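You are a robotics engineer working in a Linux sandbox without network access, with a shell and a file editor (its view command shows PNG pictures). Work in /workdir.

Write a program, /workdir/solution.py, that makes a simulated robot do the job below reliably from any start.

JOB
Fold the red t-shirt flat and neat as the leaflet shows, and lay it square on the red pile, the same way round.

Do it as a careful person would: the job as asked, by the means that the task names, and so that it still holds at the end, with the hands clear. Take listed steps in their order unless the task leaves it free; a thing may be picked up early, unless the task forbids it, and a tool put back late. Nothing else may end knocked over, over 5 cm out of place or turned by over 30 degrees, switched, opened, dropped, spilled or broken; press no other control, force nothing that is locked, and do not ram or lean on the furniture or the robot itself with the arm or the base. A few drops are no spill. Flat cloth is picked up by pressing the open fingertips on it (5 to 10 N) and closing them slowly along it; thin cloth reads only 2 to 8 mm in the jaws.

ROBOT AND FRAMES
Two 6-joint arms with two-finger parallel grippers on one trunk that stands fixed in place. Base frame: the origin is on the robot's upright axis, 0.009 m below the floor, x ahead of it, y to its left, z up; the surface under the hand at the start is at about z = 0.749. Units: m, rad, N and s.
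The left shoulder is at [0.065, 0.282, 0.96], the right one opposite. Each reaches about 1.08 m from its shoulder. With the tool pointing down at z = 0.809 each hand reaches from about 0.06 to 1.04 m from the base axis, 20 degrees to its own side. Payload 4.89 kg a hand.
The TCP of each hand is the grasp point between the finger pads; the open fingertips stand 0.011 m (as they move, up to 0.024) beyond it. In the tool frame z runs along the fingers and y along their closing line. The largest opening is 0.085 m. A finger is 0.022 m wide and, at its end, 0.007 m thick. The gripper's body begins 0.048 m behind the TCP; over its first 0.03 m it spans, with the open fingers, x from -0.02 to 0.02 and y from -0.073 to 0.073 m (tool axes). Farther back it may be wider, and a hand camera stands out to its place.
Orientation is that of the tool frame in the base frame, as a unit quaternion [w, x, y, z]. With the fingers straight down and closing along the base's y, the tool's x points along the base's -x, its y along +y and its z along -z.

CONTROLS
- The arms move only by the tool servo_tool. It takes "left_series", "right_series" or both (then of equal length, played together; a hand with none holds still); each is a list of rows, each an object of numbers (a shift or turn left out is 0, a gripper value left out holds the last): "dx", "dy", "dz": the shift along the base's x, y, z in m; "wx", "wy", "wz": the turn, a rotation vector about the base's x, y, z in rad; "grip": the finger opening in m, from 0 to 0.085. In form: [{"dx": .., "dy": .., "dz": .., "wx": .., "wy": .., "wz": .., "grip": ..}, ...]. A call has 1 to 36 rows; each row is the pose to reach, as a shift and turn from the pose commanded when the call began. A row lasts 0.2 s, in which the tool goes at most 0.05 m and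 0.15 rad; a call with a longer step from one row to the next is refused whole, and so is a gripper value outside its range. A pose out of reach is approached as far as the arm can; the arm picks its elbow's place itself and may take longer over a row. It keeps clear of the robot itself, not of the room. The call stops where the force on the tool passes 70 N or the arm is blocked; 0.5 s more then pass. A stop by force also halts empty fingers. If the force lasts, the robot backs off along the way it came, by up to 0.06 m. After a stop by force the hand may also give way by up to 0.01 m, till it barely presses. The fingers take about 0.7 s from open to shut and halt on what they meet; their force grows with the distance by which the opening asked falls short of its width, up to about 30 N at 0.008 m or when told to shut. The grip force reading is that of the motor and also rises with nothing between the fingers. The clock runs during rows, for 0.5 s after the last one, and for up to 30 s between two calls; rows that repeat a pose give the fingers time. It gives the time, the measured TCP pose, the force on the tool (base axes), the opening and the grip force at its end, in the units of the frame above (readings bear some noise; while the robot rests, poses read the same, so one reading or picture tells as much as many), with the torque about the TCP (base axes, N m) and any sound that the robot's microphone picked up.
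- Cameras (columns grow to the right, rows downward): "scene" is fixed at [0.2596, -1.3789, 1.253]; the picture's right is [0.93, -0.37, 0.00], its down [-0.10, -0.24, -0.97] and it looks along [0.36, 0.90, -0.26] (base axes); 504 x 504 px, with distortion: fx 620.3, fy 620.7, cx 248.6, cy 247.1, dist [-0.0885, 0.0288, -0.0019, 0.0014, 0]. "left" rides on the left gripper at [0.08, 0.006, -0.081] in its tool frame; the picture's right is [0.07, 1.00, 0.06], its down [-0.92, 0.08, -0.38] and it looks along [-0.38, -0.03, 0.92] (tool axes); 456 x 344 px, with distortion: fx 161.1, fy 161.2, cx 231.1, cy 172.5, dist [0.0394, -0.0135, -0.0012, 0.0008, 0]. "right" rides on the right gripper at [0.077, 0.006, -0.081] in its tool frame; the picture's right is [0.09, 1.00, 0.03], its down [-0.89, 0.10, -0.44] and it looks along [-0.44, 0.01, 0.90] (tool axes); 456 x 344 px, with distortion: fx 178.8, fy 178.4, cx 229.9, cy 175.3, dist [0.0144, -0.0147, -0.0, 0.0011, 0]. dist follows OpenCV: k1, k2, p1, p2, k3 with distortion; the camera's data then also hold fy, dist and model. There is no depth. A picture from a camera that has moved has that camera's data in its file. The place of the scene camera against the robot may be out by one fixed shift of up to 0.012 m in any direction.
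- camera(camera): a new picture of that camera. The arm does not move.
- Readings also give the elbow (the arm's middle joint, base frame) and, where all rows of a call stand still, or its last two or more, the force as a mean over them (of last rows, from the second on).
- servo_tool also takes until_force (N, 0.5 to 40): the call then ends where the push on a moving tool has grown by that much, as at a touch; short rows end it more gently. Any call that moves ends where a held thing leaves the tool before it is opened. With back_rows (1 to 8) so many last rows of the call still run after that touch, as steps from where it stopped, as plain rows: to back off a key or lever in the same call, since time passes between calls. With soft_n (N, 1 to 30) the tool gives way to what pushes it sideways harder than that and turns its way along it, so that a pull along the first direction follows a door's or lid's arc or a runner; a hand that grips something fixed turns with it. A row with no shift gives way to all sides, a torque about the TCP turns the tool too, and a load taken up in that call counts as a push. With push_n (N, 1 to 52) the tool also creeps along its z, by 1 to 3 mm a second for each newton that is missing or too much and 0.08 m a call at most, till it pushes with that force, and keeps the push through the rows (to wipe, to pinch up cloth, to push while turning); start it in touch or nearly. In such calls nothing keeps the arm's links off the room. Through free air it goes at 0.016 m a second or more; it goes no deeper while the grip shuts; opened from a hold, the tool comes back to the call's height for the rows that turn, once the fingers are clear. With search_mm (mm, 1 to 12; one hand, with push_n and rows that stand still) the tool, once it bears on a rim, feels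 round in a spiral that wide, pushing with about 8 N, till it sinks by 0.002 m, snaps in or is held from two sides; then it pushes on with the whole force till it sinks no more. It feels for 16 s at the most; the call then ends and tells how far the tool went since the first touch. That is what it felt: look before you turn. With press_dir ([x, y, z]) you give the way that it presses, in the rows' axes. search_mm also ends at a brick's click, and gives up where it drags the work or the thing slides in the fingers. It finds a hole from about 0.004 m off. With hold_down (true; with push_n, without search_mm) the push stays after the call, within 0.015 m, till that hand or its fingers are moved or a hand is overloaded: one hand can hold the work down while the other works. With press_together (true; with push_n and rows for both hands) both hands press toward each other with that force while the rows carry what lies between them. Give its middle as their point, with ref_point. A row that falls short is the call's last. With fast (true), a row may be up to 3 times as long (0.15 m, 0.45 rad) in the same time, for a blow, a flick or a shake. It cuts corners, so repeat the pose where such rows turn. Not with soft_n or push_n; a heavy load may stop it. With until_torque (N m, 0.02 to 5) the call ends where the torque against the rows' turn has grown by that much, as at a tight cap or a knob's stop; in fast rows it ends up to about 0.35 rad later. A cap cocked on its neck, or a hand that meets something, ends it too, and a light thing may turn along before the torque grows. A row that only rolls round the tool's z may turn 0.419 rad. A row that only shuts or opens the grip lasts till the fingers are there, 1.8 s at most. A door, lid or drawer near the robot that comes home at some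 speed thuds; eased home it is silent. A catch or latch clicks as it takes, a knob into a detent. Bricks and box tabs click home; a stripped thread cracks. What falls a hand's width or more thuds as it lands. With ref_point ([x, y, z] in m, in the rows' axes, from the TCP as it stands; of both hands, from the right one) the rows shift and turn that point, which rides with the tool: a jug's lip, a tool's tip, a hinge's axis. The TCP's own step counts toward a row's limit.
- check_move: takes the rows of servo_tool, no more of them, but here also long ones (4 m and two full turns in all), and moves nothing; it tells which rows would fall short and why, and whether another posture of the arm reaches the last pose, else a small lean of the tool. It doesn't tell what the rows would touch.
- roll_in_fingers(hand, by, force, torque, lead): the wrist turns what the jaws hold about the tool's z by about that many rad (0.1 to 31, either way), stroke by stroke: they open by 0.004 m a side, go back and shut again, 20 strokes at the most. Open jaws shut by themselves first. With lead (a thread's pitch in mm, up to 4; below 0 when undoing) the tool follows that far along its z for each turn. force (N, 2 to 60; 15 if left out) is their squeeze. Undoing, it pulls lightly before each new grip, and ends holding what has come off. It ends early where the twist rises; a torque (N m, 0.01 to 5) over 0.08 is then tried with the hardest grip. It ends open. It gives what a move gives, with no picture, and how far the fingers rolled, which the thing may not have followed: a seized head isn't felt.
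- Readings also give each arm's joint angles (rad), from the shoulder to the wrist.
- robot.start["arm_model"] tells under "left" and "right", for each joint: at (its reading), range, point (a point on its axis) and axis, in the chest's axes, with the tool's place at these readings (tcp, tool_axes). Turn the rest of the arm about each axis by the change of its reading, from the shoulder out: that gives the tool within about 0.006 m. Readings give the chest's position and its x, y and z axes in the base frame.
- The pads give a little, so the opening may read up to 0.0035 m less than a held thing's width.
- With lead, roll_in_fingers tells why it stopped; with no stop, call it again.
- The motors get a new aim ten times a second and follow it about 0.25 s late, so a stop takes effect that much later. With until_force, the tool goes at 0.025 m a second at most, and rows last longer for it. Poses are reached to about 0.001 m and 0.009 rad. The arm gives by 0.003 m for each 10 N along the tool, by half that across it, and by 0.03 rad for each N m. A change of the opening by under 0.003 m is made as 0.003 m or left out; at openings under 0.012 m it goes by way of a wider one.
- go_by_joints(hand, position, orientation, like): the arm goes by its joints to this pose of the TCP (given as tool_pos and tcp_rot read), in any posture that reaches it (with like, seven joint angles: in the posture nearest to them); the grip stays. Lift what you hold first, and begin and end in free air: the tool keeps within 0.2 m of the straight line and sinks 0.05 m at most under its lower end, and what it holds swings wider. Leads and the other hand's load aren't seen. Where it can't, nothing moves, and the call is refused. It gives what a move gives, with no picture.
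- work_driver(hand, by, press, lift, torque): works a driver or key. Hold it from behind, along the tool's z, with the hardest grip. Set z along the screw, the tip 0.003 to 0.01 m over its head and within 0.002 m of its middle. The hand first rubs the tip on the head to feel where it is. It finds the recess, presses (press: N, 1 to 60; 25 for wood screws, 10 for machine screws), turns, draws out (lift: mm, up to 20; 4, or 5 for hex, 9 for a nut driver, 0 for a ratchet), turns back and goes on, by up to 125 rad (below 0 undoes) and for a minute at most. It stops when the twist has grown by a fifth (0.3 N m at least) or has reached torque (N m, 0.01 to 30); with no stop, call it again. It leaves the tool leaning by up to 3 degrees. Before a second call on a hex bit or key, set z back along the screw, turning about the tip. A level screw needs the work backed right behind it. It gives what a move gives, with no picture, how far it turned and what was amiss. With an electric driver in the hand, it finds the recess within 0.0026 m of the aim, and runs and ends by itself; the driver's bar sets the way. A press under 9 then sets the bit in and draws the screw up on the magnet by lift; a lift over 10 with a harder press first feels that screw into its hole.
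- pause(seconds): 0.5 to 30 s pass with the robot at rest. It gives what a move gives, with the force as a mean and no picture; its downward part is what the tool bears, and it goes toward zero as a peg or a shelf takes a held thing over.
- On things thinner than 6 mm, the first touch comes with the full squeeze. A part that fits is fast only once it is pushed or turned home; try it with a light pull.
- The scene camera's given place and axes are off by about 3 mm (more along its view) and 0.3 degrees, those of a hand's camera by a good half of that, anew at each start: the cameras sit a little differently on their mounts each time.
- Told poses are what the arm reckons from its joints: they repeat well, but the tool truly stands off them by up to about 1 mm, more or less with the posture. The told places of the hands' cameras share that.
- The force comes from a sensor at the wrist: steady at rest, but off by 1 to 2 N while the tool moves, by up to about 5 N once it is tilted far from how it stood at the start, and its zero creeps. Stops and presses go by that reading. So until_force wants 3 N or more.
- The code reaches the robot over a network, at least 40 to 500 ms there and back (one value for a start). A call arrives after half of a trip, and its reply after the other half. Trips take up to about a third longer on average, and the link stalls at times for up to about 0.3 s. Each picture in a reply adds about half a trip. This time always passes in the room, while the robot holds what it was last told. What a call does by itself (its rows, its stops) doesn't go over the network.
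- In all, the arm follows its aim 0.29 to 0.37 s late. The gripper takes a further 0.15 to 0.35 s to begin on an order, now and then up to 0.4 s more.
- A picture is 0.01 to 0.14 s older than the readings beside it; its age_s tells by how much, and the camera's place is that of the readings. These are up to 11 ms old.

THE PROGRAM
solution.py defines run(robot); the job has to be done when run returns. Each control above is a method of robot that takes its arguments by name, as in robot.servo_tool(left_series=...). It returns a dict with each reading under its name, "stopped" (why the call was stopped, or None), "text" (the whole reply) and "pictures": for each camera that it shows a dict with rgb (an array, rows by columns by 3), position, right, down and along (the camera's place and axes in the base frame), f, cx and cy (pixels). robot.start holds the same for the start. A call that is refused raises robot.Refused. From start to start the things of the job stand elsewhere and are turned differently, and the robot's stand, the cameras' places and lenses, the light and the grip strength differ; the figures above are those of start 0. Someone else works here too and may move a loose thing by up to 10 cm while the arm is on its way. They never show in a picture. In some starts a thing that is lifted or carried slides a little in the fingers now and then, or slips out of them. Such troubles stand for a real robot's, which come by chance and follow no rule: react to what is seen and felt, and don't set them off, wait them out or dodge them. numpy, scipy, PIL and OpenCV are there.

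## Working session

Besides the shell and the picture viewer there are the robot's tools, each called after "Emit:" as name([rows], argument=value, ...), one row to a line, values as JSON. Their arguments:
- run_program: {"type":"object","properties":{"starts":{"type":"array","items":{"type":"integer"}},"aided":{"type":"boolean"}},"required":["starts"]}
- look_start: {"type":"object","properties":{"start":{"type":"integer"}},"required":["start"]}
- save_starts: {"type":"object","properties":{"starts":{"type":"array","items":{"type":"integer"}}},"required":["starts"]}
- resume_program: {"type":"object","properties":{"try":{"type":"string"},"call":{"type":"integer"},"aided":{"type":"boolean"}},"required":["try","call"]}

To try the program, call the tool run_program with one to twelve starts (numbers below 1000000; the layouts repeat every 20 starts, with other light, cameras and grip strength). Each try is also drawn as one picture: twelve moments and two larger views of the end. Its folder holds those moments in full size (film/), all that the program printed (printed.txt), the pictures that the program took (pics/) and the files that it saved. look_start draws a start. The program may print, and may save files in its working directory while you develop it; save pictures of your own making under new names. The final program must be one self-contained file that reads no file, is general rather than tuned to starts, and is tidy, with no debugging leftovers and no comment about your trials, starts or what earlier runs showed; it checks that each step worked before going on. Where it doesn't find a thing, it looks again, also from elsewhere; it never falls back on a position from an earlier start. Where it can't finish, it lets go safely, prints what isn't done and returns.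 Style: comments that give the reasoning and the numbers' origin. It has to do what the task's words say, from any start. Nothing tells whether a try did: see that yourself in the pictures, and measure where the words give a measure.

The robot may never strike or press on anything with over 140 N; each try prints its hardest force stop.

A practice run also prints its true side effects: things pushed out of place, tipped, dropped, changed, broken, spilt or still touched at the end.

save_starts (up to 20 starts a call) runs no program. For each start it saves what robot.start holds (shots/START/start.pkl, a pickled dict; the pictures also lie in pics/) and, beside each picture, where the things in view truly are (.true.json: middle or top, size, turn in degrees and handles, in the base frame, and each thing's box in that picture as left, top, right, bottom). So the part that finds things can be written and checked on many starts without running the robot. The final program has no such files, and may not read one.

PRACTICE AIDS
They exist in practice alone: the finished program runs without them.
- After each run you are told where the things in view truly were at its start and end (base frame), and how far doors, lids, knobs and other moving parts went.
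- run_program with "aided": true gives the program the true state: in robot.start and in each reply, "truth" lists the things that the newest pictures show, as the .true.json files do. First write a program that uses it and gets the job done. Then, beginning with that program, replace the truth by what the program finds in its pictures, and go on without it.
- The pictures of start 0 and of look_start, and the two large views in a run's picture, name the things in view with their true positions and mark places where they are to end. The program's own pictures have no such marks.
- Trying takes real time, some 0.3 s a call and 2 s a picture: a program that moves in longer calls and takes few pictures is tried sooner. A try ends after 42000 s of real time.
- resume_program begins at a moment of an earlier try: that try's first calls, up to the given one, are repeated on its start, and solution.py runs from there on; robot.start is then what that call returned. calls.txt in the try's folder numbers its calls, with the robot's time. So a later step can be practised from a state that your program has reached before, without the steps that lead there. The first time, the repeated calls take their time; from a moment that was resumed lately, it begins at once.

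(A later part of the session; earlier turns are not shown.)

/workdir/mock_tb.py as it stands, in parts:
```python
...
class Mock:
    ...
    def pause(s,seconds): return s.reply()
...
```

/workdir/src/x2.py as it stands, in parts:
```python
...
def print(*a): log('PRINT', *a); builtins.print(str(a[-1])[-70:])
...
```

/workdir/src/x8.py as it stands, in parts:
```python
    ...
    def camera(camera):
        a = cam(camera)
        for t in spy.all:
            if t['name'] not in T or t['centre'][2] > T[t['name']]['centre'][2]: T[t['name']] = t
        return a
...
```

```bash
cd /workdir && sed -n 420,750p src/g_job.py
```

```text
    def fold(self, sight, plan, layers):
        self.fingers.pinch(sight, plan, layers)
        try:
            self.hands.follow(stages_of(plan, 1), 0.035)
            self.fingers.check_hold(plan)
        except Setback:
            # Taking back what is still held leaves the shirt as it lay.
            self.hands.follow({hand: track[1::-1] for hand, track in plan.items()}, 0.035)
            raise
        self.shirt.folds += 1
        self.fingers.let_go(plan)

    def fold_side(self, sight, state):
        """Fold in the side that is easier to reach, or slide the shirt if that makes one much easier."""
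        room, frame, (done, _) = self.room, self.shirt.frame, state
        options = []
        for side in {1, -1} - set(done):
            # A corner that hangs over the table's rim can neither be measured nor pinched.
            hangs = room.table.outside(frame.world(HALF_OUTLINE[:3] * [1, side])).max() > 0
            tracks = side_tracks(frame, room.z, side, None if hangs else sight, 7, bool(done))
            cost, plan = self.planner.plan(tracks, **side_skews(side))
            options.append((min(cost + IMPOSSIBLE * hangs, IMPOSSIBLE), side, plan, going_with(tracks)))
        cost, _, plan, _ = min(options)
        worth = cost - SLIDE_COST * (2 + self.shirt.slides)
        if any(self.fetch(sight, step, state, worth=worth, **side_skews(side)) for _, side, _, step in sorted(options)):
            return
        if cost >= IMPOSSIBLE:
            raise GiveUp('a side of the shirt cannot be brought within reach')
        self.fold(sight, plan, 2)

    def fold_hem(self, sight):
        frame, z = self.shirt.frame, self.room.z
        hangs = self.room.table.outside(frame.world([(-TOP, crease(-TOP)), (-TOP, -crease(-TOP))])).max() > 0
        tracks = hem_tracks(frame, z, None if hangs else sight, 7)
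        cost, plan = self.planner.plan(tracks)
        if cost < IMPOSSIBLE:
            self.fold(sight, plan, 4)
        elif not self.fetch(sight, going_with(tracks), SIDES_IN):
            raise GiveUp('the hem cannot be brought within reach')


# ---------------------------------------------------------------- laying it on the pile

TOE_IN = np.radians(15)
PILE_SIZE = (0.244, 0.215)     # round its widest parts
SQUARE, NEAT = 0.025, 0.015    # the task's limits for the shirt's place, and for what sticks out
IN_PLACE = 0.044               # the task allows 5 cm; the cameras may err by the rest
PUSH_OPENING = 0.075           # wide, so that the pile turns square to the two fingertips
PILE_SLIDE = dict(pressed=range(3), turns=(0, 0.7, -0.7))


class Stacker(Slider):
    """Turns the folded shirt over onto the pile. A pile that only one hand reaches is drawn
    nearer for that, and afterwards pushed back."""

    def __init__(self, fingers, shirt):
        super().__init__(fingers, shirt)
        self.home = None           # where the pile belongs, once it has been drawn nearer
        self.astray = np.inf       # how far from there it was last seen

    def transfer_tracks(self, lifts):
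        span = np.linalg.norm((lifts[0][-1] - lifts[1][-1])[:2])
        return joined(lifts, pile_tracks(self.room.pile, self.room.z + self.room.pile_height, span))

    def transfer_plan(self, lifts):
        """Fingers that swing apart while they hold the crease work the inner flaps out of the
        fold. So they turn toward each other after the pinch, and keep that lean if they can."""
        tracks = self.transfer_tracks(lifts)
        plain = self.planner.demand(tracks)
        inward = tracks[::-1, :, :2] - tracks[:, :, :2]
        inward /= np.linalg.norm(inward, axis=-1, keepdims=True)
        gained = TOE_IN * (np.arange(tracks.shape[1]) > 0)
        needed = dot(np.array(list(plain.values()))[..., 4:], inward) - gained
        # Stages 6 and 7 lie over the pile's far edge, where an arm may have to lean in order to reach.
        at_pinch = np.maximum(needed[:, 0], needed[:, 6:8].max(1) - np.radians(5))
        tracks[..., 4:] += (at_pinch[:, None] + gained)[..., None] * inward
        cost, plan = self.planner.plan(tracks)
        return plan if cost < IMPOSSIBLE else plain

    def put_on_pile(self, sight):
        """True once the shirt is on the pile; False if it had to be slid first."""
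        hands, room = self.hands, self.room
        self.scout.measure_pile(sight)
        stand = self.pile_stand()
        lifts = lift_tracks(self.shirt.frame, room.z, sight)
        with room.imagine(pile=stand):
            cost = self.planner.plan(self.transfer_tracks(lifts))[0]
        cost += IMPOSSIBLE * (stand.outside(sight.rim).min() < 0.005)
        worth, lifts_in = cost - SLIDE_COST, going_with(lifts)
        if worth > SLIDE_COST / 2 and self.fetch(sight, lambda moved, z: self.transfer_tracks(lifts_in(moved, z)),
                                                 HALVED, stand, worth=worth):
            return False
        if cost > IMPOSSIBLE:
            raise GiveUp('the folded shirt cannot be brought within reach')
        if stand is not room.pile:
            self.draw_pile(stand, sight)
        plan = self.transfer_plan(lifts)
        self.fingers.pinch(sight, plan, 4, CREASE_OPENING)      # eight loose layers press down to four
        hands.settle()
        # A crease that reads thin time after time is thin; the check on the pile then has the last word.
        if min(map(hands.width, plan)) < WHOLE_CREASE and self.shirt.setbacks < 2:
            raise Setback('a hand has missed some layers of the crease')
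        self.shirt.laid_by = None
        hands.follow(stages_of(plan, 1, 3))
        self.fingers.check_hold(plan)
        hands.follow(stages_of(plan, 3), [ROW_SHIFT] * 4 + [0.035] * 3 + [0.02])
        self.fingers.let_go(plan)
        return True

    def drawing_tracks(self, goal):
        room, pile = self.room, self.room.pile
        frames = [Frame(spot, pile.angle) for spot in np.linspace(pile.centre, goal.centre, 3)]
        return [slide_track(frames, room.z + room.pile_height)]

    def draw_pile(self, goal, sight=None):
        """Press on the bare pile and slide it to another place."""
        room = self.room
        plan = self.planner.demand(self.drawing_tracks(goal), **PILE_SLIDE)
        self.home = self.home or room.pile
        self.fingers.slide(None, plan, room.pile_height, 10)
        room.pile = goal
        self.scout.measure_pile(sight)

    def pile_stand(self):
        """Where the pile should stand so that both hands reach over it: where it is, if that will do."""
        room, planner, pile = self.room, self.planner, self.room.pile
        top = room.z + room.pile_height
        staying = planner.plan(pile_tracks(pile, top), pressed=())[0]
        if staying < SLIDE_COST:
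            return pile
        rim = resample(pile.corners())[::10]
        goals = [Frame(pile.centre + shift, pile.angle, pile.size)
                 for shift in square(0.44, 0.02)
                 if room.table.outside(rim + shift).max() < -0.02
                 and all(room.leaflet.outside(rim + share * shift).min() > 0.03 * share for share in (1, 0.7, 0.4))]
        costs = planner.step_costs(goals, lambda goal, z: pile_tracks(goal, top), pressed=())
        effort = np.array([2 + 20 * np.linalg.norm(goal.centre - pile.centre) for goal in goals])
        options = [(planner.plan(pile_tracks(goals[k], top), pressed=())[0] + effort[k], goals[k])
                   for k in np.argsort(costs + effort)[:60]]
        options = [(0, cost + 300 * self.left_over(goal), goal) for cost, goal in options if cost < IMPOSSIBLE]
        cost, _, goal = planner.best(options, self.drawing_tracks, **PILE_SLIDE)
        if min(cost, staying) >= IMPOSSIBLE:
            raise GiveUp('the pile is out of reach for two hands')
        return goal if cost < staying else pile

    def next_push(self, pile, home):
        """The plan that pushes the pile toward its home, square to one side, and where it then stands; or None."""
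        room = self.room
        missing = -home.local(pile.centre)
        for axis in np.argsort(-np.abs(missing)):
            way, by = np.sign(missing[axis]) * home.axes[axis], min(abs(missing[axis]), 0.15)
            if by < 0.016:
                break
            goal = Frame(pile.centre + by * way, home.angle, pile.size)
            # The fingers slant, which keeps the gripper off the shirt on top. Their tips meet the
            # second shirt from below, well above the table, so they may set out from beyond its rim.
            # The flanks lie 1 cm within the footprint, which goes round the shoulders.
            side = pile.centre - (home.size / 2 - (0, 0.01))[axis] * way
            track = [pose_at(side + along * way, room.z + height, left_of(way), LET_GO_LEAN * way)
                     for along, height in ((-0.045, HOVER), (-0.045, 0.016), (by, 0.016))]
            wider = Frame(room.table.centre, room.table.angle, room.table.size + 0.2)
            with room.imagine(pile=goal, berth=0, table=wider):
                cost, plan = self.planner.plan([track], pressed=(1, 2))
            if cost < IMPOSSIBLE:
                return plan, goal
        return None

    def left_over(self, stand):
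        """How far from its home the pile would end, if it were pushed back from a stand."""
        home = self.home or self.room.pile
        with self.room.imagine(pile_height=self.room.pile_height + FOLDED_HEIGHT):
            while push := self.next_push(stand, home):
                stand = push[1]
        return np.linalg.norm(stand.centre - home.centre)

    def push_home(self):
        """Give the pile the next push that it needs. True if it needs none, or is in place and gains no more."""
        hands, room = self.hands, self.room
        self.scout.measure_pile()
        before, self.astray = self.astray, np.linalg.norm(room.pile.centre - self.home.centre)
        enough = IN_PLACE / 2 if self.astray < before - 0.005 else IN_PLACE
        push = self.astray > enough and self.next_push(room.pile, self.home)
        if not push:
            if self.astray > IN_PLACE:
                raise GiveUp('no hand reaches the side that has to be pushed')
            return True
        plan, goal = push
        hands.go({hand: track[0] for hand, track in plan.items()}, PUSH_OPENING, plan)
        hands.follow(stages_of(plan, 1), [0.03, 0.012])
        room.pile = goal
        self.fingers.let_go(plan, WIDE_OPEN)
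        return False

    def lies_neatly(self):
        """Whether the shirt on the pile shows its print in the middle and upright, and nothing juts out."""
        bare = self.room.pile
        try:
            pile, pizza = self.scout.sight_pile()
            jut = Frame((0, 0), 0, PILE_SIZE).outside(self.scout.silhouette()).max()
        except Setback:
            return False
        along, across = np.abs(bare.local(pizza.mean(0)) - bare.local(self.scout.pile_print.mean(0)))
        print(f'On the pile: the print is {across * 1000:.0f} mm off the middle, '
              f'the cloth juts out by {max(jut, 0) * 1000:.0f} mm.')
        # The print also shifts along with the last crease, which leaves the edges where they belong.
        return (across < SQUARE and along < SQUARE + 0.008 and jut < NEAT
                and abs(wrap(pile.angle - bare.angle)) < np.radians(10))

    def take_off_pile(self):
        """Lift the shirt off the pile again by its middle. Gives the hand that holds it."""
        room = self.room
        track = [pose_at(room.pile.centre, room.z + room.pile_height + up, room.pile.axes[1]) for up in (0, 0.3)]
        plan = self.planner.demand([track], turns=(0, 0.8, -0.8))
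        self.fingers.pinch(None, plan, room.pile_height / LAYER, CREASE_OPENING)
        self.hands.follow(stages_of(plan, 1))
        return next(iter(plan))


# ---------------------------------------------------------------- the whole job

MOST_STEPS = 60                # six steps do it if nothing goes wrong
MOST_SETBACKS = 10             # in a row


class Job:
    def __init__(self, robot):
        self.room, self.shirt = Room(), Shirt()
        self.hands = Hands(robot, self.room)
        self.scout = Scout(self.hands, Planner(self.hands.arms, self.room))
        self.fingers = Fingers(self.hands, self.scout)
        self.spreader, self.folder, self.stacker = (
            skill(self.fingers, self.shirt) for skill in (Spreader, Folder, Stacker))

    def step(self):
        """Look at the shirt and do what it needs next. True once it lies neatly on the pile."""
        shirt = self.shirt
        if self.scout.pile_print is None:
            self.scout.survey()
        sight = self.scout.sight_shirt()
        if not sight:
            if self.scout.feel_pile() < self.room.pile_height + LAYER:
                raise GiveUp('the shirt is neither on the table nor on the pile')
            return self.accept_or_take_back()
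        state = self.folder.recognise(sight)
        if shirt.setbacks > 4:
            self.spreader.shake_out(sight)
        elif not state or state != HALVED and sight.shows_front(shirt.frame.axes[0]):
            # What two lays by the hem have not straightened is twisted, and a third would not help.
            hem = sight.hem() if shirt.hem_lays < 2 + bool(state) else None
            if hem is None:
                self.spreader.shake_out(sight)
            else:
                self.spreader.lay_by_hem(sight, hem)
        elif state == HALVED:
            return self.stacker.put_on_pile(sight) and self.accept_or_take_back()
        elif state == SIDES_IN:
            self.folder.fold_hem(sight)
        else:
            self.folder.fold_side(sight, state)
        return False

    def accept_or_take_back(self):
        """True if the shirt lies neatly on the pile; if not, it goes back onto the table."""
        height = self.room.pile_height + FOLDED_HEIGHT
        with self.room.imagine(pile_height=height):
            holder = None if self.stacker.lies_neatly() else self.stacker.take_off_pile()
        if not holder:
            self.room.pile_height = height
            return True
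        self.spreader.trail(holder)
        if self.stacker.home:
            self.stacker.draw_pile(self.stacker.home)       # spreading the shirt needs that room
        return False

    def put_down(self):
        """Lay whatever is still held on the free part of the table and let go of it."""
        hands, room = self.hands, self.room
        high = [hand for hand in self.fingers.holding()
                if hands.pose[hand][2] > room.z + 0.06 or room.free(hands.pose[hand]) < 0]
        keeper = max(high, key=hands.width, default=None)
        engaged = [hand for hand in HANDS if hand != keeper
                   and (hand in self.fingers.holding() or hands.pose[hand][2] < room.z + 0.03)]
        if engaged:
            with contextlib.suppress(Setback):      # once open, they get away with the next move
                self.fingers.let_go(engaged)
        if keeper:
            self.spreader.trail(keeper)
        return True

    def rest(self):
        self.hands.go({hand: self.hands.home(hand) for hand in HANDS}, WIDE_OPEN)
        return True

    def persist(self, what, step):
        """Repeat a step till it reports its end, freeing the hands after each setback. False if it never does."""
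        shirt, why = self.shirt, 'it took too many steps'
        shirt.setbacks = 0
        for _ in range(MOST_STEPS):
            try:
                if shirt.setbacks:
                    self.put_down()
                if step():
                    return True
                shirt.setbacks = 0
            except (Setback, GiveUp) as trouble:
                shirt.setbacks += 1
                if isinstance(trouble, GiveUp) or shirt.setbacks > MOST_SETBACKS:
                    why = trouble
                    break
                print('Trying again:', trouble)
        print(f'Not done: {what} ({why}).')
        return False


def run(robot):
    job = Job(robot)
    if job.persist('folding the shirt and laying it on the pile', job.step):
        print('The shirt lies folded on the pile.')
    else:
        job.persist('laying down what was held', job.put_down)
    if job.stacker.home:
        job.persist('putting the pile back', job.stacker.push_home)
    job.persist('taking the hands away', job.rest)
```

```bash
cd /workdir && sed -n 1,330p src/c_arms.py
```

```text
# ---------------------------------------------------------------- the arms' shape and reach
#
# A pose is six numbers: the place of the shut fingertips, the yaw of the line along which
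# the fingers close (0: along y), and the level direction in which the fingers lean, as long
# as their angle from the vertical. Blending such numbers never winds the wrist the long way.

# Lengths between the joint axes, from robot.start['arm_model'].
UPPER_ARM, FOREARM, WRIST_INSET, WRIST_LINK, WRIST_TO_TCP = 0.425, 0.392, 0.134, 0.100, 0.242
TCP_TO_TIP = 0.024
REACH = UPPER_ARM + FOREARM - 0.008     # short of the straight elbow, where the arm crawls
FULL_LENGTH = np.hypot(REACH + np.hypot(WRIST_TO_TCP + TCP_TO_TIP, WRIST_LINK), WRIST_INSET)
ROLL_RANGE = 2.9                        # the last joint ends at 3.05 rad
BALLS = np.array([0.06, 0.06, 0.06, 0.07, 0.07, 0.05, 0.05, 0.05,    # upper arm, elbow, forearm
                  0.06, 0.06, 0.06, 0.05, 0.045,                     # wrist and gripper body
                  0.03, 0.026, 0.026, 0.02])                         # camera, knuckles, fingers
# The robot keeps an arm 3 cm off the other's upper arm and 2 cm off its forearm, and a gripper
# 5.5 cm off the upper arm and 2 cm off the wrist.
GUARD = np.zeros((len(BALLS), len(BALLS)))
GUARD[:4, :11], GUARD[5:8, :11], GUARD[:4, 11:], GUARD[9, 11:] = 0.03, 0.02, 0.055, 0.02
NEAREST = BALLS + BALLS[:, None] + np.maximum(GUARD, GUARD.T)
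UP = np.array([0, 0, 1.0])


def rotation_of(poses):
    """The tool's axes as columns: turned by the yaw while pointing down, then leaned."""
    yaw, lean = poses[..., 3], poses[..., 4:]
    angle = np.hypot(lean[..., :1], lean[..., 1:])
    fingers = np.concatenate([lean * np.sinc(angle / np.pi), -np.cos(angle)], -1)
    closing = np.stack([-np.sin(yaw), np.cos(yaw), 0 * yaw], -1)
    closing -= dot(closing, fingers)[..., None] * (fingers - UP) / (1 + np.cos(angle))
    return np.stack([np.cross(closing, fingers), closing, fingers], -1)


def pose_from(tcp, rotation):
    fingers = rotation[:, 2]
    slope = np.hypot(*fingers[:2])
    pose = np.r_[tcp + TCP_TO_TIP * fingers, 0, fingers[:2] * np.arctan2(slope, -fingers[2]) / max(slope, 1e-9)]
    rest = rotation_of(pose).T @ rotation
    pose[3] = -angle_of(rest[:, 0])
    return pose


def pose_at(xy, z, closing, lean=(0, 0)):
    """The pose with the fingertips at a place, closing along a level direction."""
    return np.r_[xy, z, angle_of(closing) - np.pi / 2, lean]


def raised(pose, by):
    return pose + np.r_[0, 0, by, 0, 0, 0]


def turned(poses, by):
    return poses + np.r_[0, 0, 0, by, 0, 0]


def withdrawn(poses):
    """Where hands go after letting go: back along their fingers, then up."""
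    back = np.array(poses)
    back[..., :3] -= 0.045 * rotation_of(back)[..., 2]
    return np.stack([back, raised(back, 0.08)], -2)


def tip_rise(opening):
    """How far open fingertips stand back from shut ones: 13 mm wide open, on 57 mm links."""
    return 0.057 - np.sqrt(0.057 ** 2 - (opening / 2 - 0.0063) ** 2)


class Arm:
    """Where an arm's links are in a pose, elbow up."""

    def __init__(self, hand, start):
        self.side = SIDE[hand]
        self.base = np.add(start['arm_model'][hand]['point'][0], start['chest position'])

    def shape(self, poses):
        """Middles of balls that cover the arm, its overreach, and its joints' spare travel."""
        rotation = rotation_of(poses)
        tool_x, tool_y, tool_z = np.moveaxis(rotation, -1, 0)
        tip = poses[..., :3]
        wrist = tip - (WRIST_TO_TCP + TCP_TO_TIP) * tool_z
        out = wrist - self.base
        radius = np.maximum(np.hypot(out[..., 0], out[..., 1]), 0.14)
        bearing = np.arctan2(out[..., 1], out[..., 0]) + self.side * np.arcsin(WRIST_INSET / radius)
        ahead = np.stack([np.cos(bearing), np.sin(bearing), 0 * bearing], -1)
        across = np.cross(UP, ahead)
        link = np.cross(tool_z, across)
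        off_singular = np.sqrt(dot(link, link))
        link /= np.maximum(off_singular, 1e-6)[..., None]
        knee = wrist - WRIST_LINK * link
        run, rise = dot(knee - self.base, ahead), knee[..., 2] - self.base[2]
        span = np.hypot(run, rise)
        lift = np.arctan2(rise, run) + np.arccos(np.clip(
            (UPPER_ARM ** 2 + span ** 2 - FOREARM ** 2) / (2 * UPPER_ARM * span), -1, 1))
        upper = UPPER_ARM * (np.cos(lift)[..., None] * ahead + np.sin(lift)[..., None] * UP)
        inset = -self.side * WRIST_INSET * across
        elbow, end = self.base + upper, knee - inset
        balls = [self.base + inset + f * upper for f in (0.05, 0.38, 0.7, 1)]
        balls += [elbow + f * (end - elbow) for f in (0, 0.25, 0.5, 0.75, 1)]
        balls += [knee, wrist, tip - 0.19 * tool_z, tip - 0.12 * tool_z, tip - 0.11 * tool_z + 0.085 * tool_x,
                  tip - 0.075 * tool_z + 0.04 * tool_y, tip - 0.075 * tool_z - 0.04 * tool_y, tip - 0.02 * tool_z]
        roll = np.arctan2(-dot(link, tool_y), -dot(link, tool_x))
        wound = poses[..., 3] - bearing
        roll = wound + wrap(roll - wound)
        balls = np.stack(balls, -2)
        off_trunk = np.sqrt(balls[..., 0] ** 2 + balls[..., 1] ** 2) - BALLS - np.where(balls[..., 2] < 1.1, 0.1, 0.04)
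        spare = np.minimum.reduce([span - 0.25, radius - 0.25, 0.3 * (off_singular - 0.45),
                                   0.3 * (ROLL_RANGE - np.abs(roll)), off_trunk.min(-1)])
        return balls, span - REACH, spare

    def drawn_in(self, poses, margin=0):
        """The poses, each brought toward the shoulder by as much as it is out of reach."""
        poses = np.array(poses, float)
        for _ in range(4):
            out = poses[..., :2] - self.base[:2]
            over = np.maximum(self.shape(poses)[1] + margin, 0)
            poses[..., :2] -= out * (over / np.linalg.norm(out, axis=-1))[..., None]
        return poses


def gap_between(balls, other):
    apart = np.sqrt(np.abs((balls ** 2).sum(-1)[..., :, None] + (other ** 2).sum(-1)[..., None, :]
                           - 2 * balls @ np.swapaxes(other, -1, -2)))
    return (apart - NEAREST).min((-1, -2))


# The share of the shirt that may hang over the table's rim. Cloth slides on the table with a
# third of its load, and the rim adds to that, so it would slip off with a share of 0.36.
OVERHANG = 0.27


class Room:
    """What has been found out about the table and the things on it."""

    def __init__(self):
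        self.z = ROUGH_TABLE_Z
        self.table = self.leaflet = self.pile = None
        self.pile_height = 0.065
        self.berth = 0.018         # beside the pile: its shirts lie that far askew, and shift at a touch

    @contextlib.contextmanager
    def imagine(self, **things):
        """Plan as if these things stood otherwise."""
        known = dict(vars(self))
        vars(self).update(things)
        try:
            yield
        finally:

    def gap(self, balls):
        """The least clearance of an arm from the things; fingers may come down on table and pile."""
        height = balls[..., 2] - self.z
        gap = (height - BALLS)[..., :-1].min(-1) + 0.015
        if self.pile:
            off_pile = self.pile.outside(balls)
            berth = self.berth * (off_pile[..., -1:] > 0)
            apart = np.maximum(off_pile, height - self.pile_height + 0.015 - berth) - berth
            gap = np.minimum(gap, (apart - BALLS)[..., :-1].min(-1))
            # Tall furniture stands a good 0.1 m beyond the table's end that is farther from the pile;
            # beside the robot its handles nearly halve that distance.
            ahead, aside = self.table.coordinates(balls)
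            beyond = -np.sign(self.table.local(self.pile.centre)[1]) * aside - TABLE_SIZE[1] / 2
            gap = np.minimum(gap, (np.where(ahead < -0.55, 0.06, 0.1) - beyond - BALLS).min(-1))
        if self.leaflet:
            behind_foot = self.leaflet.coordinates(balls)[0] + LEAFLET_SIZE[0] / 2
            off_face = (height * LEAFLET_LEAN - behind_foot * LEAFLET_HEIGHT) / np.hypot(LEAFLET_LEAN, LEAFLET_HEIGHT)
            apart = np.maximum.reduce([self.leaflet.outside(balls), height - LEAFLET_HEIGHT, off_face])
            gap = np.minimum(gap, (apart - BALLS).min(-1) - 0.015)
        return gap

    def clear(self, points):
        """How far points on the table are from the pile and the leaflet."""
        return np.minimum(self.pile.outside(points), self.leaflet.outside(points) - 0.01)

    def free(self, points):
        """How far they are from those and from the table's rim."""
        return np.minimum(-self.table.outside(points), self.clear(points))

    def hanging(self, rims):
        """The share of an outline's depth that lies beyond the table's rim."""
        beyond = self.table.outside(rims)
        return beyond.max(-1) / np.ptp(beyond, axis=-1)

    def spots(self, margin):
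        """Places on the table, 3 cm apart, with that much free room around them."""
        spots = self.table.world(lattice(*(np.arange(-size / 2, size / 2, 0.03) for size in TABLE_SIZE)))
        return spots[self.free(spots) > margin]

    def headings(self, degrees):
        return self.table.angle + np.radians(np.arange(0, 360, degrees))

    def places(self, outline, angles, spots=None):
        """Frames in which cloth of this outline stays on the table and off the other things, and
        the cost of a narrow fit in each. Its middle is tried on the given spots, or everywhere."""
        middle, rim = outline.mean(0), outline[::12]
        spots = self.spots(0.08) if spots is None else spots
        spots = spots[np.linalg.norm(spots, axis=1) < 1.05]
        frames = []
        for angle in angles:
            turn = Frame((0, 0), angle)
            rims = spots[:, None] + turn.world(rim - middle)
            roomy = (self.clear(rims).min(-1) > 0.015) & (self.hanging(rims) < OVERHANG)
            frames += [Frame(spot - turn.world(middle), angle) for spot in spots[roomy]]
        free = np.array([self.free(frame.world(rim)).min() for frame in frames])
        return np.array(frames), np.interp(free, (-0.13, -0.08, 0.015, 0.05), (25, 10, 0.7, 0))


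# ---------------------------------------------------------------- choosing hands and leans

IMPOSSIBLE = 100.0
LEVEL_LEANS = np.radians(sorted(range(-64, 65, 8), key=abs))
FREE_LEANS = np.array([[0, 0]] + [np.radians(tilt) * heading(a) for tilt in (12, 25, 40, 58)
                                  for a in np.radians(np.arange(0, 360, 36))])
LONGEST_LEAN = np.arctan2(WRIST_TO_TCP + TCP_TO_TIP, WRIST_LINK)    # puts the hand in line with the arm
STRETCHES = np.array([0.25, 0.45, 0.6, 0.75, 0.88, 1])              # shares of the way to that lean


def tightness(gap):
    """The cost of a clearance: nothing from 4 cm on, and prohibitive below zero."""
    return np.where(gap < 0, IMPOSSIBLE * (1 - gap), (np.maximum(0.04 - gap, 0) / 0.04) ** 2)


class Planner:
    """Fits wished-for tracks of poses to the arms.

    Fingers that press on the table must both touch it, so in a track's `pressed` stages a
    hand may lean only about its closing line; in the others any way. A hand may also be
    turned by half a turn, and by `turns` where the closing line is not critical: one list of
    angles for all tracks or one for each, which `turning` applies.
    """

    def __init__(self, arms, room):
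        self.arms, self.room = arms, room

    def choices(self, hand, tracks, pressed):
        """For tracks (..., stage, 6): poses (..., stage, lean, 6), their balls and their costs."""
        arm = self.arms[hand]
        tracks = np.array(tracks, float)
        yaw = np.unwrap(tracks[..., 3], axis=-1)
        out = tracks[..., :2] - arm.base[:2]
        wound = yaw - np.arctan2(out[..., 1], out[..., 0]) - 0.2 * arm.side
        middle = (wound.max(-1, keepdims=True) + wound.min(-1, keepdims=True)) / 2
        tracks[..., 3] = yaw + wrap(middle) - middle
        longest = LONGEST_LEAN * out / np.linalg.norm(out, axis=-1, keepdims=True) - tracks[..., 4:]
        leans = np.concatenate([np.broadcast_to(FREE_LEANS, tracks.shape[:-1] + FREE_LEANS.shape),
                                STRETCHES[:, None] * longest[..., None, :]], -2)
        level = np.resize(LEVEL_LEANS, leans.shape[-2])[:, None]
        weight = np.ones((tracks.shape[-2], 1))
        for stage in pressed:
            leans[..., stage, :, :] = level * np.moveaxis(heading(tracks[..., stage, 3]), 0, -1)[..., None, :]
            weight[stage] = 8
        # Beyond the table's rim there is nothing to press on, and cloth that is let go there falls.
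        on_table = np.where(tracks[..., 2] < self.room.z + 0.035, -4 * self.room.table.outside(tracks), 1)[..., None]
        poses = np.repeat(tracks[..., None, :], leans.shape[-2], -2)
        poses[..., 4:] += leans
        balls, over, spare = arm.shape(poses)
        gap = np.minimum.reduce([self.room.gap(balls), spare, -4 * over]).clip(max=on_table)
        return poses, balls, tightness(gap) + weight * (leans ** 2).sum(-1)

    def at_arms_length(self, tracks):
        """Which of many sets of tracks (set, track, stage, 6) stay within the arms' full length."""
        near = {hand: np.linalg.norm(tracks[..., :3] - arm.base, axis=-1).max(-1) < FULL_LENGTH
                for hand, arm in self.arms.items()}
        return np.any([np.all([near[hand][:, k] for k, hand in enumerate(order)], 0)
                       for order in itertools.permutations(HANDS, tracks.shape[1])], 0)

    def ways(self, hand, tracks, turns=(0,), pressed=(0,), turning=turned, reluctance=3, held=False):
        """For each way to turn a hand: its least cost, that of the turn itself, and its choices."""
        for turn, half in itertools.product(turns, (0,) if held else (0, np.pi)):
            poses, balls, costs = self.choices(hand, turned(turning(tracks, turn), half), pressed)
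            turn_cost = reluctance * turn ** 2
            yield turn_cost + costs.min(-1).sum(-1), turn_cost, poses, balls, costs

    def alone(self, hand, tracks, **options):
        """The cost of many tracks (..., stage, 6) for an arm, if the other were not there."""
        return np.min([way[0] for way in self.ways(hand, tracks, **options)], 0)

    def rough_cost(self, tracks, turns=(0,), **options):
        """The cost of many sets of tracks (set, track, stage, 6), the arms taken one by one."""
        costs = [{hand: self.alone(hand, track, turns=angles, **options) for hand in HANDS}
                 for track, angles in zip(tracks.swapaxes(0, 1), itertools.cycle(np.atleast_2d(turns)))]
        return np.min([sum(cost[hand] for cost, hand in zip(costs, order))
                       for order in itertools.permutations(HANDS, len(costs))], 0)

    def step_costs(self, frames, tracks_in, **options):
        """The rough cost of a step in each frame. Most are ruled out by the arms' length alone."""
        tracks = np.array([tracks_in(frame, self.room.z) for frame in frames])
        costs = np.full(len(frames), 10 * IMPOSSIBLE)
        near = np.flatnonzero(self.at_arms_length(tracks)) if len(frames) else []
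        for first in range(0, len(near), 60):
            costs[near[first:first + 60]] = self.rough_cost(tracks[near[first:first + 60]], **options)
        return costs

    def plan(self, tracks, turns=(0,), orders=None, **options):
        """The cheapest way to follow one or two tracks: its cost, and poses for each hand.

        `orders` lists which hands may take the tracks. With `held`, the yaws stay as given.
        """
        best = (np.inf, None)
        for order in orders or itertools.permutations(HANDS, len(tracks)):
            ways = [self.ways(*each, **options) for each in zip(order, tracks, itertools.cycle(np.atleast_2d(turns)))]
            for pair in sorted(itertools.product(*ways), key=lambda pair: sum(way[0] for way in pair))[:12]:
                if sum(way[0] for way in pair) >= best[0] or best[1] and max(way[0] for way in pair) > IMPOSSIBLE:
                    break
                cost, poses = self.together(order, [way[2:] for way in pair])
                cost += sum(way[1] for way in pair)
                if cost < best[0]:
                    best = (cost, dict(zip(order, poses)))
        return best

    def demand(self, tracks, **options):
        cost, plan = self.plan(tracks, **options)
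        if cost > IMPOSSIBLE:
            raise Setback('the arms cannot reach for the next step')
        return plan

    def best(self, options, tracks_of, tries=25, **settings):
        """Of options given as (rough cost, further cost, option), the cheapest that can be planned:
        its whole cost, the plan and the option."""
        best = (IMPOSSIBLE, None, None)
        for count, (rough, further, option) in enumerate(sorted(options, key=lambda o: o[0] + o[1])):
            if rough + further >= best[0] or count > tries * (1 if best[1] else 20):
                break
            cost, plan = self.plan(tracks_of(option), **settings)
            if cost + further < best[0]:
                best = (cost + further, plan, option)
        return best

    def gap(self, order, poses):
```

```bash
cd /workdir && sed -n 330,590p src/c_arms.py; cat off.py
```

```text
    def gap(self, order, poses):
        """The least clearance of these hands in poses (hand, ..., 6), from all that limits them."""
        shapes = [self.arms[hand].shape(part) for hand, part in zip(order, poses)]
        gaps = [np.minimum.reduce([self.room.gap(balls), spare, -4 * over]) for balls, over, spare in shapes]
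        return np.minimum.reduce(gaps + [gap_between(shapes[0][0], other[0]) for other in shapes[1:]])

    def together(self, order, ways):
        """Stage by stage, the leans that keep the arms apart, on the way too, and change least."""
        total, chosen = 0, []
        extra = np.zeros((len(ways), 1, 2))
        stages = len(ways[0][0])
        for stage in range(stages):
            poses, balls, costs = (np.array([way[k][stage] for way in ways]) for k in range(3))
            leans = poses[..., 4:] - poses[:, :1, 4:]
            costs += 0.5 * ((leans - extra) ** 2).sum(-1)
            for thorough in (False, True):
                if thorough:
                    joint = costs[0] if len(ways) == 1 else (
                        costs[0][:, None] + costs[1] + tightness(gap_between(balls[0][:, None], balls[1])))
                    picks = np.array(np.unravel_index(np.argsort(joint, axis=None)[:40], joint.shape))
                else:
                    picks = costs.argmin(1, keepdims=True)
                ends = np.take_along_axis(poses, picks[..., None], 1)[:, :, None]
                before = chosen[-1][:, None, None] if chosen else ends
                passed = before + (ends - before) * np.linspace(0.2, 1, 5)[:, None]
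                if chosen and stage == stages - 1:
                    away = [self.arms[hand].drawn_in(withdrawn(end[:, 0]), 0.01) for hand, end in zip(order, ends)]
                    passed = np.concatenate([passed, away], 2)
                gap = self.gap(order, passed).min(-1)
                cost = np.take_along_axis(costs, picks, 1).sum(0) + tightness(gap)
                if gap[0] > 0.035 or costs.min(1).max() > IMPOSSIBLE:
                    break
            total += cost.min()
            extra = np.take_along_axis(leans, picks[:, cost.argmin(), None, None], 1)
            chosen.append(ends[:, cost.argmin(), 0])
            if total > IMPOSSIBLE:
                break
        return total, np.swapaxes(chosen, 0, 1)


# ---------------------------------------------------------------- moving and looking

ROW_SHIFT, ROW_TURN, CALL_ROWS = 0.044, 0.14, 36      # just inside servo_tool's limits
WIDE_OPEN = 0.085
HOVER = 0.13                                          # clears the heap and shows the camera the cloth below
PRESS_N = 7                                           # the task asks for 5 to 10 N on cloth


class Hands:
    """The robot's controls in terms of poses."""

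    def __init__(self, robot, room):
        self.robot, self.room = robot, room
        self.arms = {hand: Arm(hand, robot.start) for hand in HANDS}
        self.pose = {}
        self.stalls = 0            # moves that were held up since the hands last came through
        self.chance = np.random.default_rng(0)
        self.note(robot.start)
        # A picture is clear from its top edge to the fingertips, 30 degrees ahead of the tool's
        # axis. This is how far ahead of that axis the middle of the clear part lies.
        self.squint = {}
        for hand in HANDS:
            camera = robot.start['pictures'][hand]
            pitch = np.arcsin(-rotation_of(self.pose[hand])[:, 0] @ camera['along'])
            self.squint[hand] = (np.radians(30) + pitch - np.arctan2(camera['cy'], camera['f'])) / 2

    def note(self, reply):
        self.reply = reply
        for hand in HANDS:
            rotation = Rotation.from_quat(np.roll(reply[hand + '_tcp_rot'], -1)).as_matrix()
            # Of the yaws a whole turn apart, only one lies within the last joint's range.
            pose = pose_from(np.array(reply[hand + '_tool_pos']), rotation)
            poses = pose + np.outer((0, 1, -1), (0, 0, 0, 2 * np.pi, 0, 0))
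            self.pose[hand] = poses[self.arms[hand].shape(poses)[2].argmax()]

    def settle(self):
        """Fresh readings, after the half second that the fingers take for their last millimetres."""
        self.note(self.robot.pause(seconds=0.5))

    def width(self, hand):
        return self.reply[hand + '_width']

    def force(self, hand):
        return np.array(self.reply[hand + '_ft_force'])

    def home(self, hand):
        """Where a hand waits: as far out to its own side as the room allows."""
        arm = self.arms[hand]
        poses = np.array([np.r_[arm.base + [0.42, aside * arm.side, 0.17], 0, 0, 0]
                          for aside in np.arange(0.03 if self.room.pile else -WRIST_INSET, -0.26, -0.02)])
        return poses[np.minimum(self.room.gap(arm.shape(poses)[0]), 0.04).argmax()]

    def blend(self, tracks, pace=ROW_SHIFT):
        """Poses row by row from where the hands are through the stages of their tracks."""
        stops = np.array([np.vstack([self.pose[hand], track]) for hand, track in tracks.items()])
        paces = np.broadcast_to(pace, stops.shape[1] - 1)
        rows = []
        for k, step in enumerate(paces):
            leg = stops[:, k + 1] - stops[:, k]
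            turn = np.hypot(leg[:, 3], np.linalg.norm(leg[:, 4:], axis=1)).max() * 1.15
            count = int(np.ceil(max(np.linalg.norm(leg[:, :3], axis=1).max() / step,
                                    turn / (ROW_TURN * max(1, step / ROW_SHIFT)), 1)))
            rows += [stops[:, k] + leg * (n + 1) / count for n in range(count)]
        return dict(zip(tracks, np.swapaxes(rows, 0, 1)))

    def play(self, rows, grip=None, **options):
        """Run rows of poses; `grip` is one opening or one for each row. True if a touch ended it."""
        count = len(next(iter(rows.values())))
        for first in range(0, count, CALL_ROWS):
            part = slice(first, first + CALL_ROWS)
            series = {}
            for hand, poses in rows.items():
                poses = np.vstack([self.pose[hand], poses[part]])
                rotation = rotation_of(poses)
                tcp = poses[:, :3] - TCP_TO_TIP * rotation[:, :, 2]
                steps = np.c_[tcp[1:] - tcp[0], Rotation.from_matrix(rotation[1:] @ rotation[0].T).as_rotvec()]
                if grip is not None:
                    steps = np.c_[steps, np.broadcast_to(grip, count)[part]]
                series[hand + '_series'] = [dict(zip(('dx', 'dy', 'dz', 'wx', 'wy', 'wz', 'grip'), step))
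                                            for step in steps.tolist()]
            try:
                self.note(self.robot.servo_tool(**series, **options))
                trouble = self.reply['stopped']
            except self.robot.Refused as refusal:
                trouble = f'a move was refused: {refusal}'
            if trouble and 'as much as was asked' in trouble:
                return True
            short = max(np.linalg.norm(self.pose[hand][:3] - poses[part][-1][:3]) for hand, poses in rows.items())
            aloft = all(poses[part][-1][2] > self.room.z + 1.5 * HOVER for poses in rows.values())
            if trouble or short > (0.03 if aloft else 0.015) and 'push_n' not in options:
                self.stalls += 1
                raise Setback(trouble or f'a hand fell short by {short:.3f} m')
        return False

    def eased(self, rows):
        """The rows, cut finer where one arm follows close upon the other. The robot keeps each
        arm off where the other truly is, and that lags its aim by nearly two rows."""
        count = len(next(iter(rows.values())))
        poses = {hand: np.vstack([self.pose[hand], rows.get(hand, [self.pose[hand]] * count)]) for hand in HANDS}
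        left, right = (self.arms[hand].shape(poses[hand])[0] for hand in HANDS)
        late = np.maximum(np.arange(count) - 1, 0)
        gap = np.minimum(gap_between(left[1:], right[late]), gap_between(left[late], right[1:]))
        closing = gap < np.minimum(gap_between(left[1:], right[1:]) - 0.01, 0.015)
        parts = np.where(ndimage.binary_dilation(closing, iterations=2), 4, 1)
        times = np.cumsum(np.repeat(1 / parts, parts))
        return {hand: interp1d(range(count + 1), poses[hand], axis=0)(times) for hand in rows}

    def follow(self, tracks, pace=ROW_SHIFT, grip=None, **options):
        if np.max(pace) > ROW_SHIFT:
            options['fast'] = True
        return self.play(self.eased(self.blend(tracks, pace)), grip, **options)

    def clearance(self, rows):
        """The gap in each row of poses, for the arms against each other and the things."""
        shapes = [self.arms[hand].shape(rows.get(hand, self.pose[hand])) for hand in HANDS]
        left, right = (np.minimum(self.room.gap(balls), spare + 0.02) for balls, _, spare in shapes)
        return np.minimum(gap_between(shapes[0][0], shapes[1][0]), np.minimum(left, right))

    def within_reach(self, rows):
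        return {hand: self.arms[hand].drawn_in(poses) for hand, poses in rows.items()}

    def plain_ways(self, hand, goal):
        """A hand's ways to a goal: up to one of two heights, across early, late, evenly or by its home, and down."""
        for height in (HOVER, 0.34):
            leave, arrive = (raised(pose, max(0, self.room.z + height - pose[2])) for pose in (self.pose[hand], goal))
            for middle in ((leave + arrive) / 2, arrive, leave, self.home(hand)):
                yield self.pose[hand], leave, middle, arrive, goal

    def way_to(self, goals):
        """Tracks to both hands' goals. The best of the plain ways is bent at random for as long as
        it is tight, and the more the oftener the arms have just been held up."""
        ways = np.array(list(itertools.product(*(self.plain_ways(hand, goals[hand]) for hand in HANDS))))
        wanted = 0.03 + 0.015 * min(self.stalls, 3)
        shares = (1 - np.cos(np.linspace(0, np.pi, 15)))[:, None] / 2
        for attempt in range(30):
            legs = np.diff(ways, axis=2)
            passed = ways[:, :, :-1, None] + legs[:, :, :, None] * shares
            gaps = self.clearance(self.within_reach(dict(zip(HANDS, passed.swapaxes(0, 1))))).clip(max=wanted)
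            length = np.maximum(np.linalg.norm(legs[..., :3], axis=-1), np.linalg.norm(legs[..., 3:], axis=-1) / 3)
            best = np.argmax(gaps.min((1, 2)) + gaps.mean((1, 2)) - 0.005 * length.max(1).sum(1))
            way, gaps = ways[best], gaps[best].ravel()
            if gaps.min() > min(gaps[0], gaps[-1], 0.02) - 0.001 and attempt >= 5 * self.stalls:
                break
            ways = np.repeat([way], 48, 0)
            bends = self.chance.normal(size=(47, 2, 3, 6)) * (self.chance.random((47, 2, 3, 1)) < 0.4)
            ways[1:, :, 1:4] += bends * [0.03, 0.03, 0.03, 0.15, 0.15, 0.15]
            ways[:, :, 1:4, 2] = ways[:, :, 1:4, 2].clip(self.room.z + HOVER)
        if gaps.min() < min(gaps[0], 0) - 0.01:
            raise Setback('no clear way for the hands')
        return dict(zip(HANDS, way[:, 1:]))

    def go(self, goals, grip=None, then=None):
        """Bring empty hands to poses through free air. A hand with no goal makes way, also for
        the tracks `then` that are to follow."""
        goals = dict(goals)
        for hand in HANDS:
            if hand not in goals:
                other, = goals
                ahead = self.blend({other: np.vstack([goals[other], *(then or {}).values()])})[other]
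                crowded = gap_between(self.arms[other].shape(ahead)[0], self.arms[hand].shape(self.pose[hand])[0])
                goals[hand] = self.home(hand) if crowded.min() < 0.08 else self.pose[hand]
        self.follow(self.within_reach(self.blend(self.way_to(goals), 0.04)), grip=grip)
        self.stalls = 0

    def picture(self, hand):
        """A picture from a hand's camera, with a mask of what the robot itself hides in it."""
        picture = dict(self.robot.camera(camera=hand)['pictures'][hand])
        rows, cols = picture['rgb'].shape[:2]
        pixels = np.stack(np.meshgrid(np.arange(1.5, cols, 4), np.arange(1.5, rows, 4)), -1)
        lens = np.array([[picture['f'], 0, picture['cx']],
                         [0, picture.get('fy', picture['f']), picture['cy']], [0, 0, 1]])
        flat = cv2.undistortPoints(pixels.reshape(-1, 1, 2), lens, np.array(picture.get('dist', (0,) * 5), float))[:, 0]
        rays = np.c_[flat, np.ones(len(flat))] @ np.array([picture['right'], picture['down'], picture['along']])
        rays /= np.linalg.norm(rays, axis=1, keepdims=True)
        # Its own fingers hide all beyond the line from the lens over the fingertips' edge.
        rotation = rotation_of(self.pose[hand])
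        to_edge = (self.pose[hand][:3] - picture['position']) @ rotation + [0.015, 0, 0.002]
        in_tool = rays @ rotation
        hidden = in_tool[:, 0] * to_edge[2] < in_tool[:, 2] * to_edge[0]
        for other in HANDS:
            balls = self.arms[other].shape(self.pose[other])[0] - picture['position']
            for ball, radius in list(zip(balls, BALLS + 0.025))[:9 if other == hand else None]:
                hidden |= rays @ ball > np.sqrt(max(ball @ ball - radius ** 2, 0))
        picture['hidden'] = cv2.resize(hidden.reshape(pixels.shape[:2]).astype(np.uint8), (cols, rows),
                                       interpolation=cv2.INTER_NEAREST)
        return picture

    def viewpoint(self, hand, target, height, over=None):
        """A pose from which a hand's camera sees the target from as nearly above `over` as the
        arm allows, and its cost."""
        arm = self.arms[hand]
        over = target if over is None else over
        out = unit(over - arm.base[:2])
        back, turn, tilt, higher = lattice(np.arange(-0.06, 0.7, 0.03), np.radians([0, 25, -25, 50, -50]),
                                           np.radians([0, 7]), [0, 0.08, 0.16]).reshape(-1, 4).T
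        lens = np.c_[over - back[:, None] * out, self.room.z + height + higher]
        yaw = angle_of(out) + turn
        aim = target - lens[:, :2]
        slope = np.maximum(np.linalg.norm(aim, axis=1), 1e-6)
        lean = aim * (np.arctan2(slope, height + higher) / slope)[:, None]
        lean += (heading(yaw) * (tilt - self.squint[hand])).T
        poses = np.c_[lens, yaw, lean]
        poses[:, :3] += rotation_of(poses) @ [-0.078, 0, 0.105]
        balls, too_far, spare = arm.shape(poses)
        cost = (0.1 * tightness(np.minimum.reduce([self.room.gap(balls), spare, -4 * too_far]))
                + np.abs(back) + 0.02 * np.abs(turn) + 0.3 * tilt + 0.6 * higher)
        return cost.min(), poses[cost.argmin()]

    def look(self, target, height, over=None, hands=HANDS):
        """A picture of a place on the table, taken by the hand that has the better view."""
        views = {hand: self.viewpoint(hand, target, height, over) for hand in hands}
        goals = {hand: self.home(hand) for hand in HANDS}
        hand = min(views, key=lambda hand: views[hand][0] + 0.05 * np.linalg.norm((views[hand][1] - goals[hand])[:3]))
        goals[hand] = views[hand][1]
        self.go(goals)
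        return self.picture(hand)

"""offline Job on saved pictures"""
import os,sys,pickle,glob
sys.path.insert(0,'/workdir'); import tools
exec(''.join(open(f'/workdir/src/{n}.py').read() for n in ('a_head','b_vision','c_arms','d_shirt','e_scout','f_moves','g_job')))
np.set_printoptions(precision=3,suppress=True,linewidth=200); log=print
L=lambda f:pickle.load(open(f,'rb'))
class R0: start=L('/workdir/shots/2/start.pkl'); Refused=KeyError
def job_of(run,st):
    job=Job(R0); d=f'/workdir/runs/{run}_start{st}'; r=job.room
    R=L(d+'/room.pkl') if os.path.exists(d+'/room.pkl') else L('/workdir/rooms.pkl')[int(st)]
    r.z=R['z']; r.table=Frame(*R['table'],TABLE_SIZE); r.leaflet=Frame(*R['leaflet'],LEAFLET_SIZE); r.pile=Frame(*R['pile'],(.23,.21)); r.pile_height=R.get('pile_height',.06); job.dir=d
    return job
def sight_of(job,k):
    S=L(f'{job.dir}/pk/{k:03d}.sight'); job.scout.shirt_at=S[1].mean(0); job.truth=S[3]; job.pics=[]
    for n in range(k,0,-2):
        f=glob.glob(f'{job.dir}/pk/{n:03d}_*.pkl')
        if not f or len(job.pics)>=3 and not len(job.scout.shirt_in(job.pics)[1]): break
        job.pics.append(L(f[0]))
    return job.scout.shirt_in(job.pics)[0]
def all_sights(pattern):
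    for f in sorted(glob.glob(pattern)):
        run,st=f.split('/')[1].split('_start'); job=job_of(run,st); k=int(os.path.basename(f)[:3]); yield f'{run}/{st}:{k}',job,sight_of(job,k)
def job_room(i):
    job=Job(R0); R=L('/workdir/rooms.pkl')[i]; r=job.room; r.z=R['z']; r.table=Frame(*R['table'],TABLE_SIZE); r.leaflet=Frame(*R['leaflet'],LEAFLET_SIZE); r.pile=Frame(*R['pile'],(.226,.206)); r.pile_height=.06; job.heap=R['heap']; return job
def pose_of(run,st,n):
    """tool pose from a saved camera record"""
    import json
    f=glob.glob(f'/workdir/runs/{run}_start{st}/pk/{n:03d}_*.pkl')[0]; p=L(f); h='left' if 'left' in f else 'right'
    S=L(f'/workdir/shots/{st}/start.pkl') if os.path.exists(f'/workdir/shots/{st}') else R0.start
    ax=lambda p:np.array([p['right'],p['down'],p['along']]).T; Rt=Rotation.from_quat(np.roll(S[h+'_tcp_rot'],-1)).as_matrix(); D=ax(p)@ax(S['pictures'][h]).T
    pose=pose_from(np.array(p['position'])-D@(np.array(S['pictures'][h]['position'])-S[h+'_tool_pos']),Rotation.from_matrix(D@Rt).as_matrix()); return h,pose
def pairs(job,P,n=4):
    a,b=(job.hands.arms[h].shape(P[h])[0] for h in HANDS); d=np.linalg.norm(a[:,None]-b,axis=-1); g=d-NEAREST
    return [(int(i),int(j),round(float(g[i,j]),3),round(float(d[i,j]),3)) for i,j in zip(*np.unravel_index(np.argsort(g,axis=None)[:n],g.shape))]
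def at_tcp(pose,tcp): return np.r_[np.array(tcp)+TCP_TO_TIP*rotation_of(pose)[:,2],pose[3:]]
def stuck_poses(run,st):
    import json
    d=f'/workdir/runs/{run}_start{st}/pics/'; S=L(f'/workdir/shots/{st}/start.pkl') if os.path.exists(f'/workdir/shots/{st}') else R0.start; out=[]
    for f in sorted(glob.glob(d+'*_scene.json')):
        n=int(os.path.basename(f)[:3]); P={}
        for h,k in zip(HANDS,(n-2,n-1)):
            g=d+f'{k:03d}_{h}.json'
            if not os.path.exists(g): break
            p=json.load(open(g)); p=p.get('camera_data',p)
            ax=lambda p:np.array([p['right'],p['down'],p['along']]).T; Rt=Rotation.from_quat(np.roll(S[h+'_tcp_rot'],-1)).as_matrix(); D=ax(p)@ax(S['pictures'][h]).T
            P[h]=pose_from(np.array(p['position'])-D@(np.array(S['pictures'][h]['position'])-S[h+'_tool_pos']),Rotation.from_matrix(D@Rt).as_matrix())
        else: out.append(P)
    return out
def rebuilt(run,st):
    """pictures of a run without pk/, with their hidden masks; writes pk/ files"""
    import json
    d=f'/workdir/runs/{run}_start{st}'; S=L(f'/workdir/shots/{st}/start.pkl'); os.makedirs(d+'/pk',exist_ok=True)
    class Rb:
        start=S; Refused=KeyError
        def camera(camera): return {'pictures':{camera:Rb.p}}
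    job=Job(Rb); H=job.hands; ax=lambda p:np.array([p['right'],p['down'],p['along']]).T; items={}
    for f in sorted(glob.glob(d+'/pics/*t.png')):
        n=int(os.path.basename(f)[:3]); h='left' if 'left' in f else 'right'
        if not n: continue
        p=tools.loadpic(f); Rt=Rotation.from_quat(np.roll(S[h+'_tcp_rot'],-1)).as_matrix(); D=ax(p)@ax(S['pictures'][h]).T
        items[n]=(h,p,pose_from(np.array(p['position'])-D@(np.array(S['pictures'][h]['position'])-S[h+'_tool_pos']),Rotation.from_matrix(D@Rt).as_matrix()))
    for n,(h,p,pose) in items.items():
        H.pose={k:H.home(k) for k in HANDS}
        if n<=20:
            for m in (n-1,n+1):
                if m in items: H.pose[items[m][0]]=items[m][2]
        H.pose[h]=pose; Rb.p=p; pickle.dump(H.picture(h),open(d+f'/pk/{n:03d}_{h}.pkl','wb'))
def survey_pics(d):
    sc=[f for f in sorted(glob.glob(d+'/pics/*_scene.png')) if '/000_' not in f]
    if not sc: return None
    n=int(os.path.basename(sc[0])[:3]); fs=sorted(glob.glob(d+'/pk/*.pkl'))
    return [L(f) for f in fs if int(os.path.basename(f)[:3])<n],tools.loadpic(sc[0]),[f for f in fs if int(os.path.basename(f)[:3])>n]
```

Emit:
save_starts(starts=[658,667])

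```text
shots/658: start.pkl, pics/000_scene.true.json, pics/000_right.true.json, pics/000_left.true.json
shots/667: start.pkl, pics/000_scene.true.json, pics/000_right.true.json, pics/000_left.true.json
```

```bash
cd /workdir && cat > solution.py <<'EOF'
def run(robot):
    def show(r):
        print({k: r.get(k) for k in ('time','stopped','left_tool_pos','right_tool_pos','left_width','right_width','left_finger_force','right_finger_force','left_ft_force','right_ft_force')})
    show(robot.start); print(robot.start['text'][:600])
    for _ in range(4):
        show(robot.pause(seconds=0.5))
    for c in ('left','right'):
        r=robot.camera(camera=c); print([ (t.get('name'),t.get('middle')) for t in r.get('truth',[])][:3])
EOF
```

```text
(no output)
```

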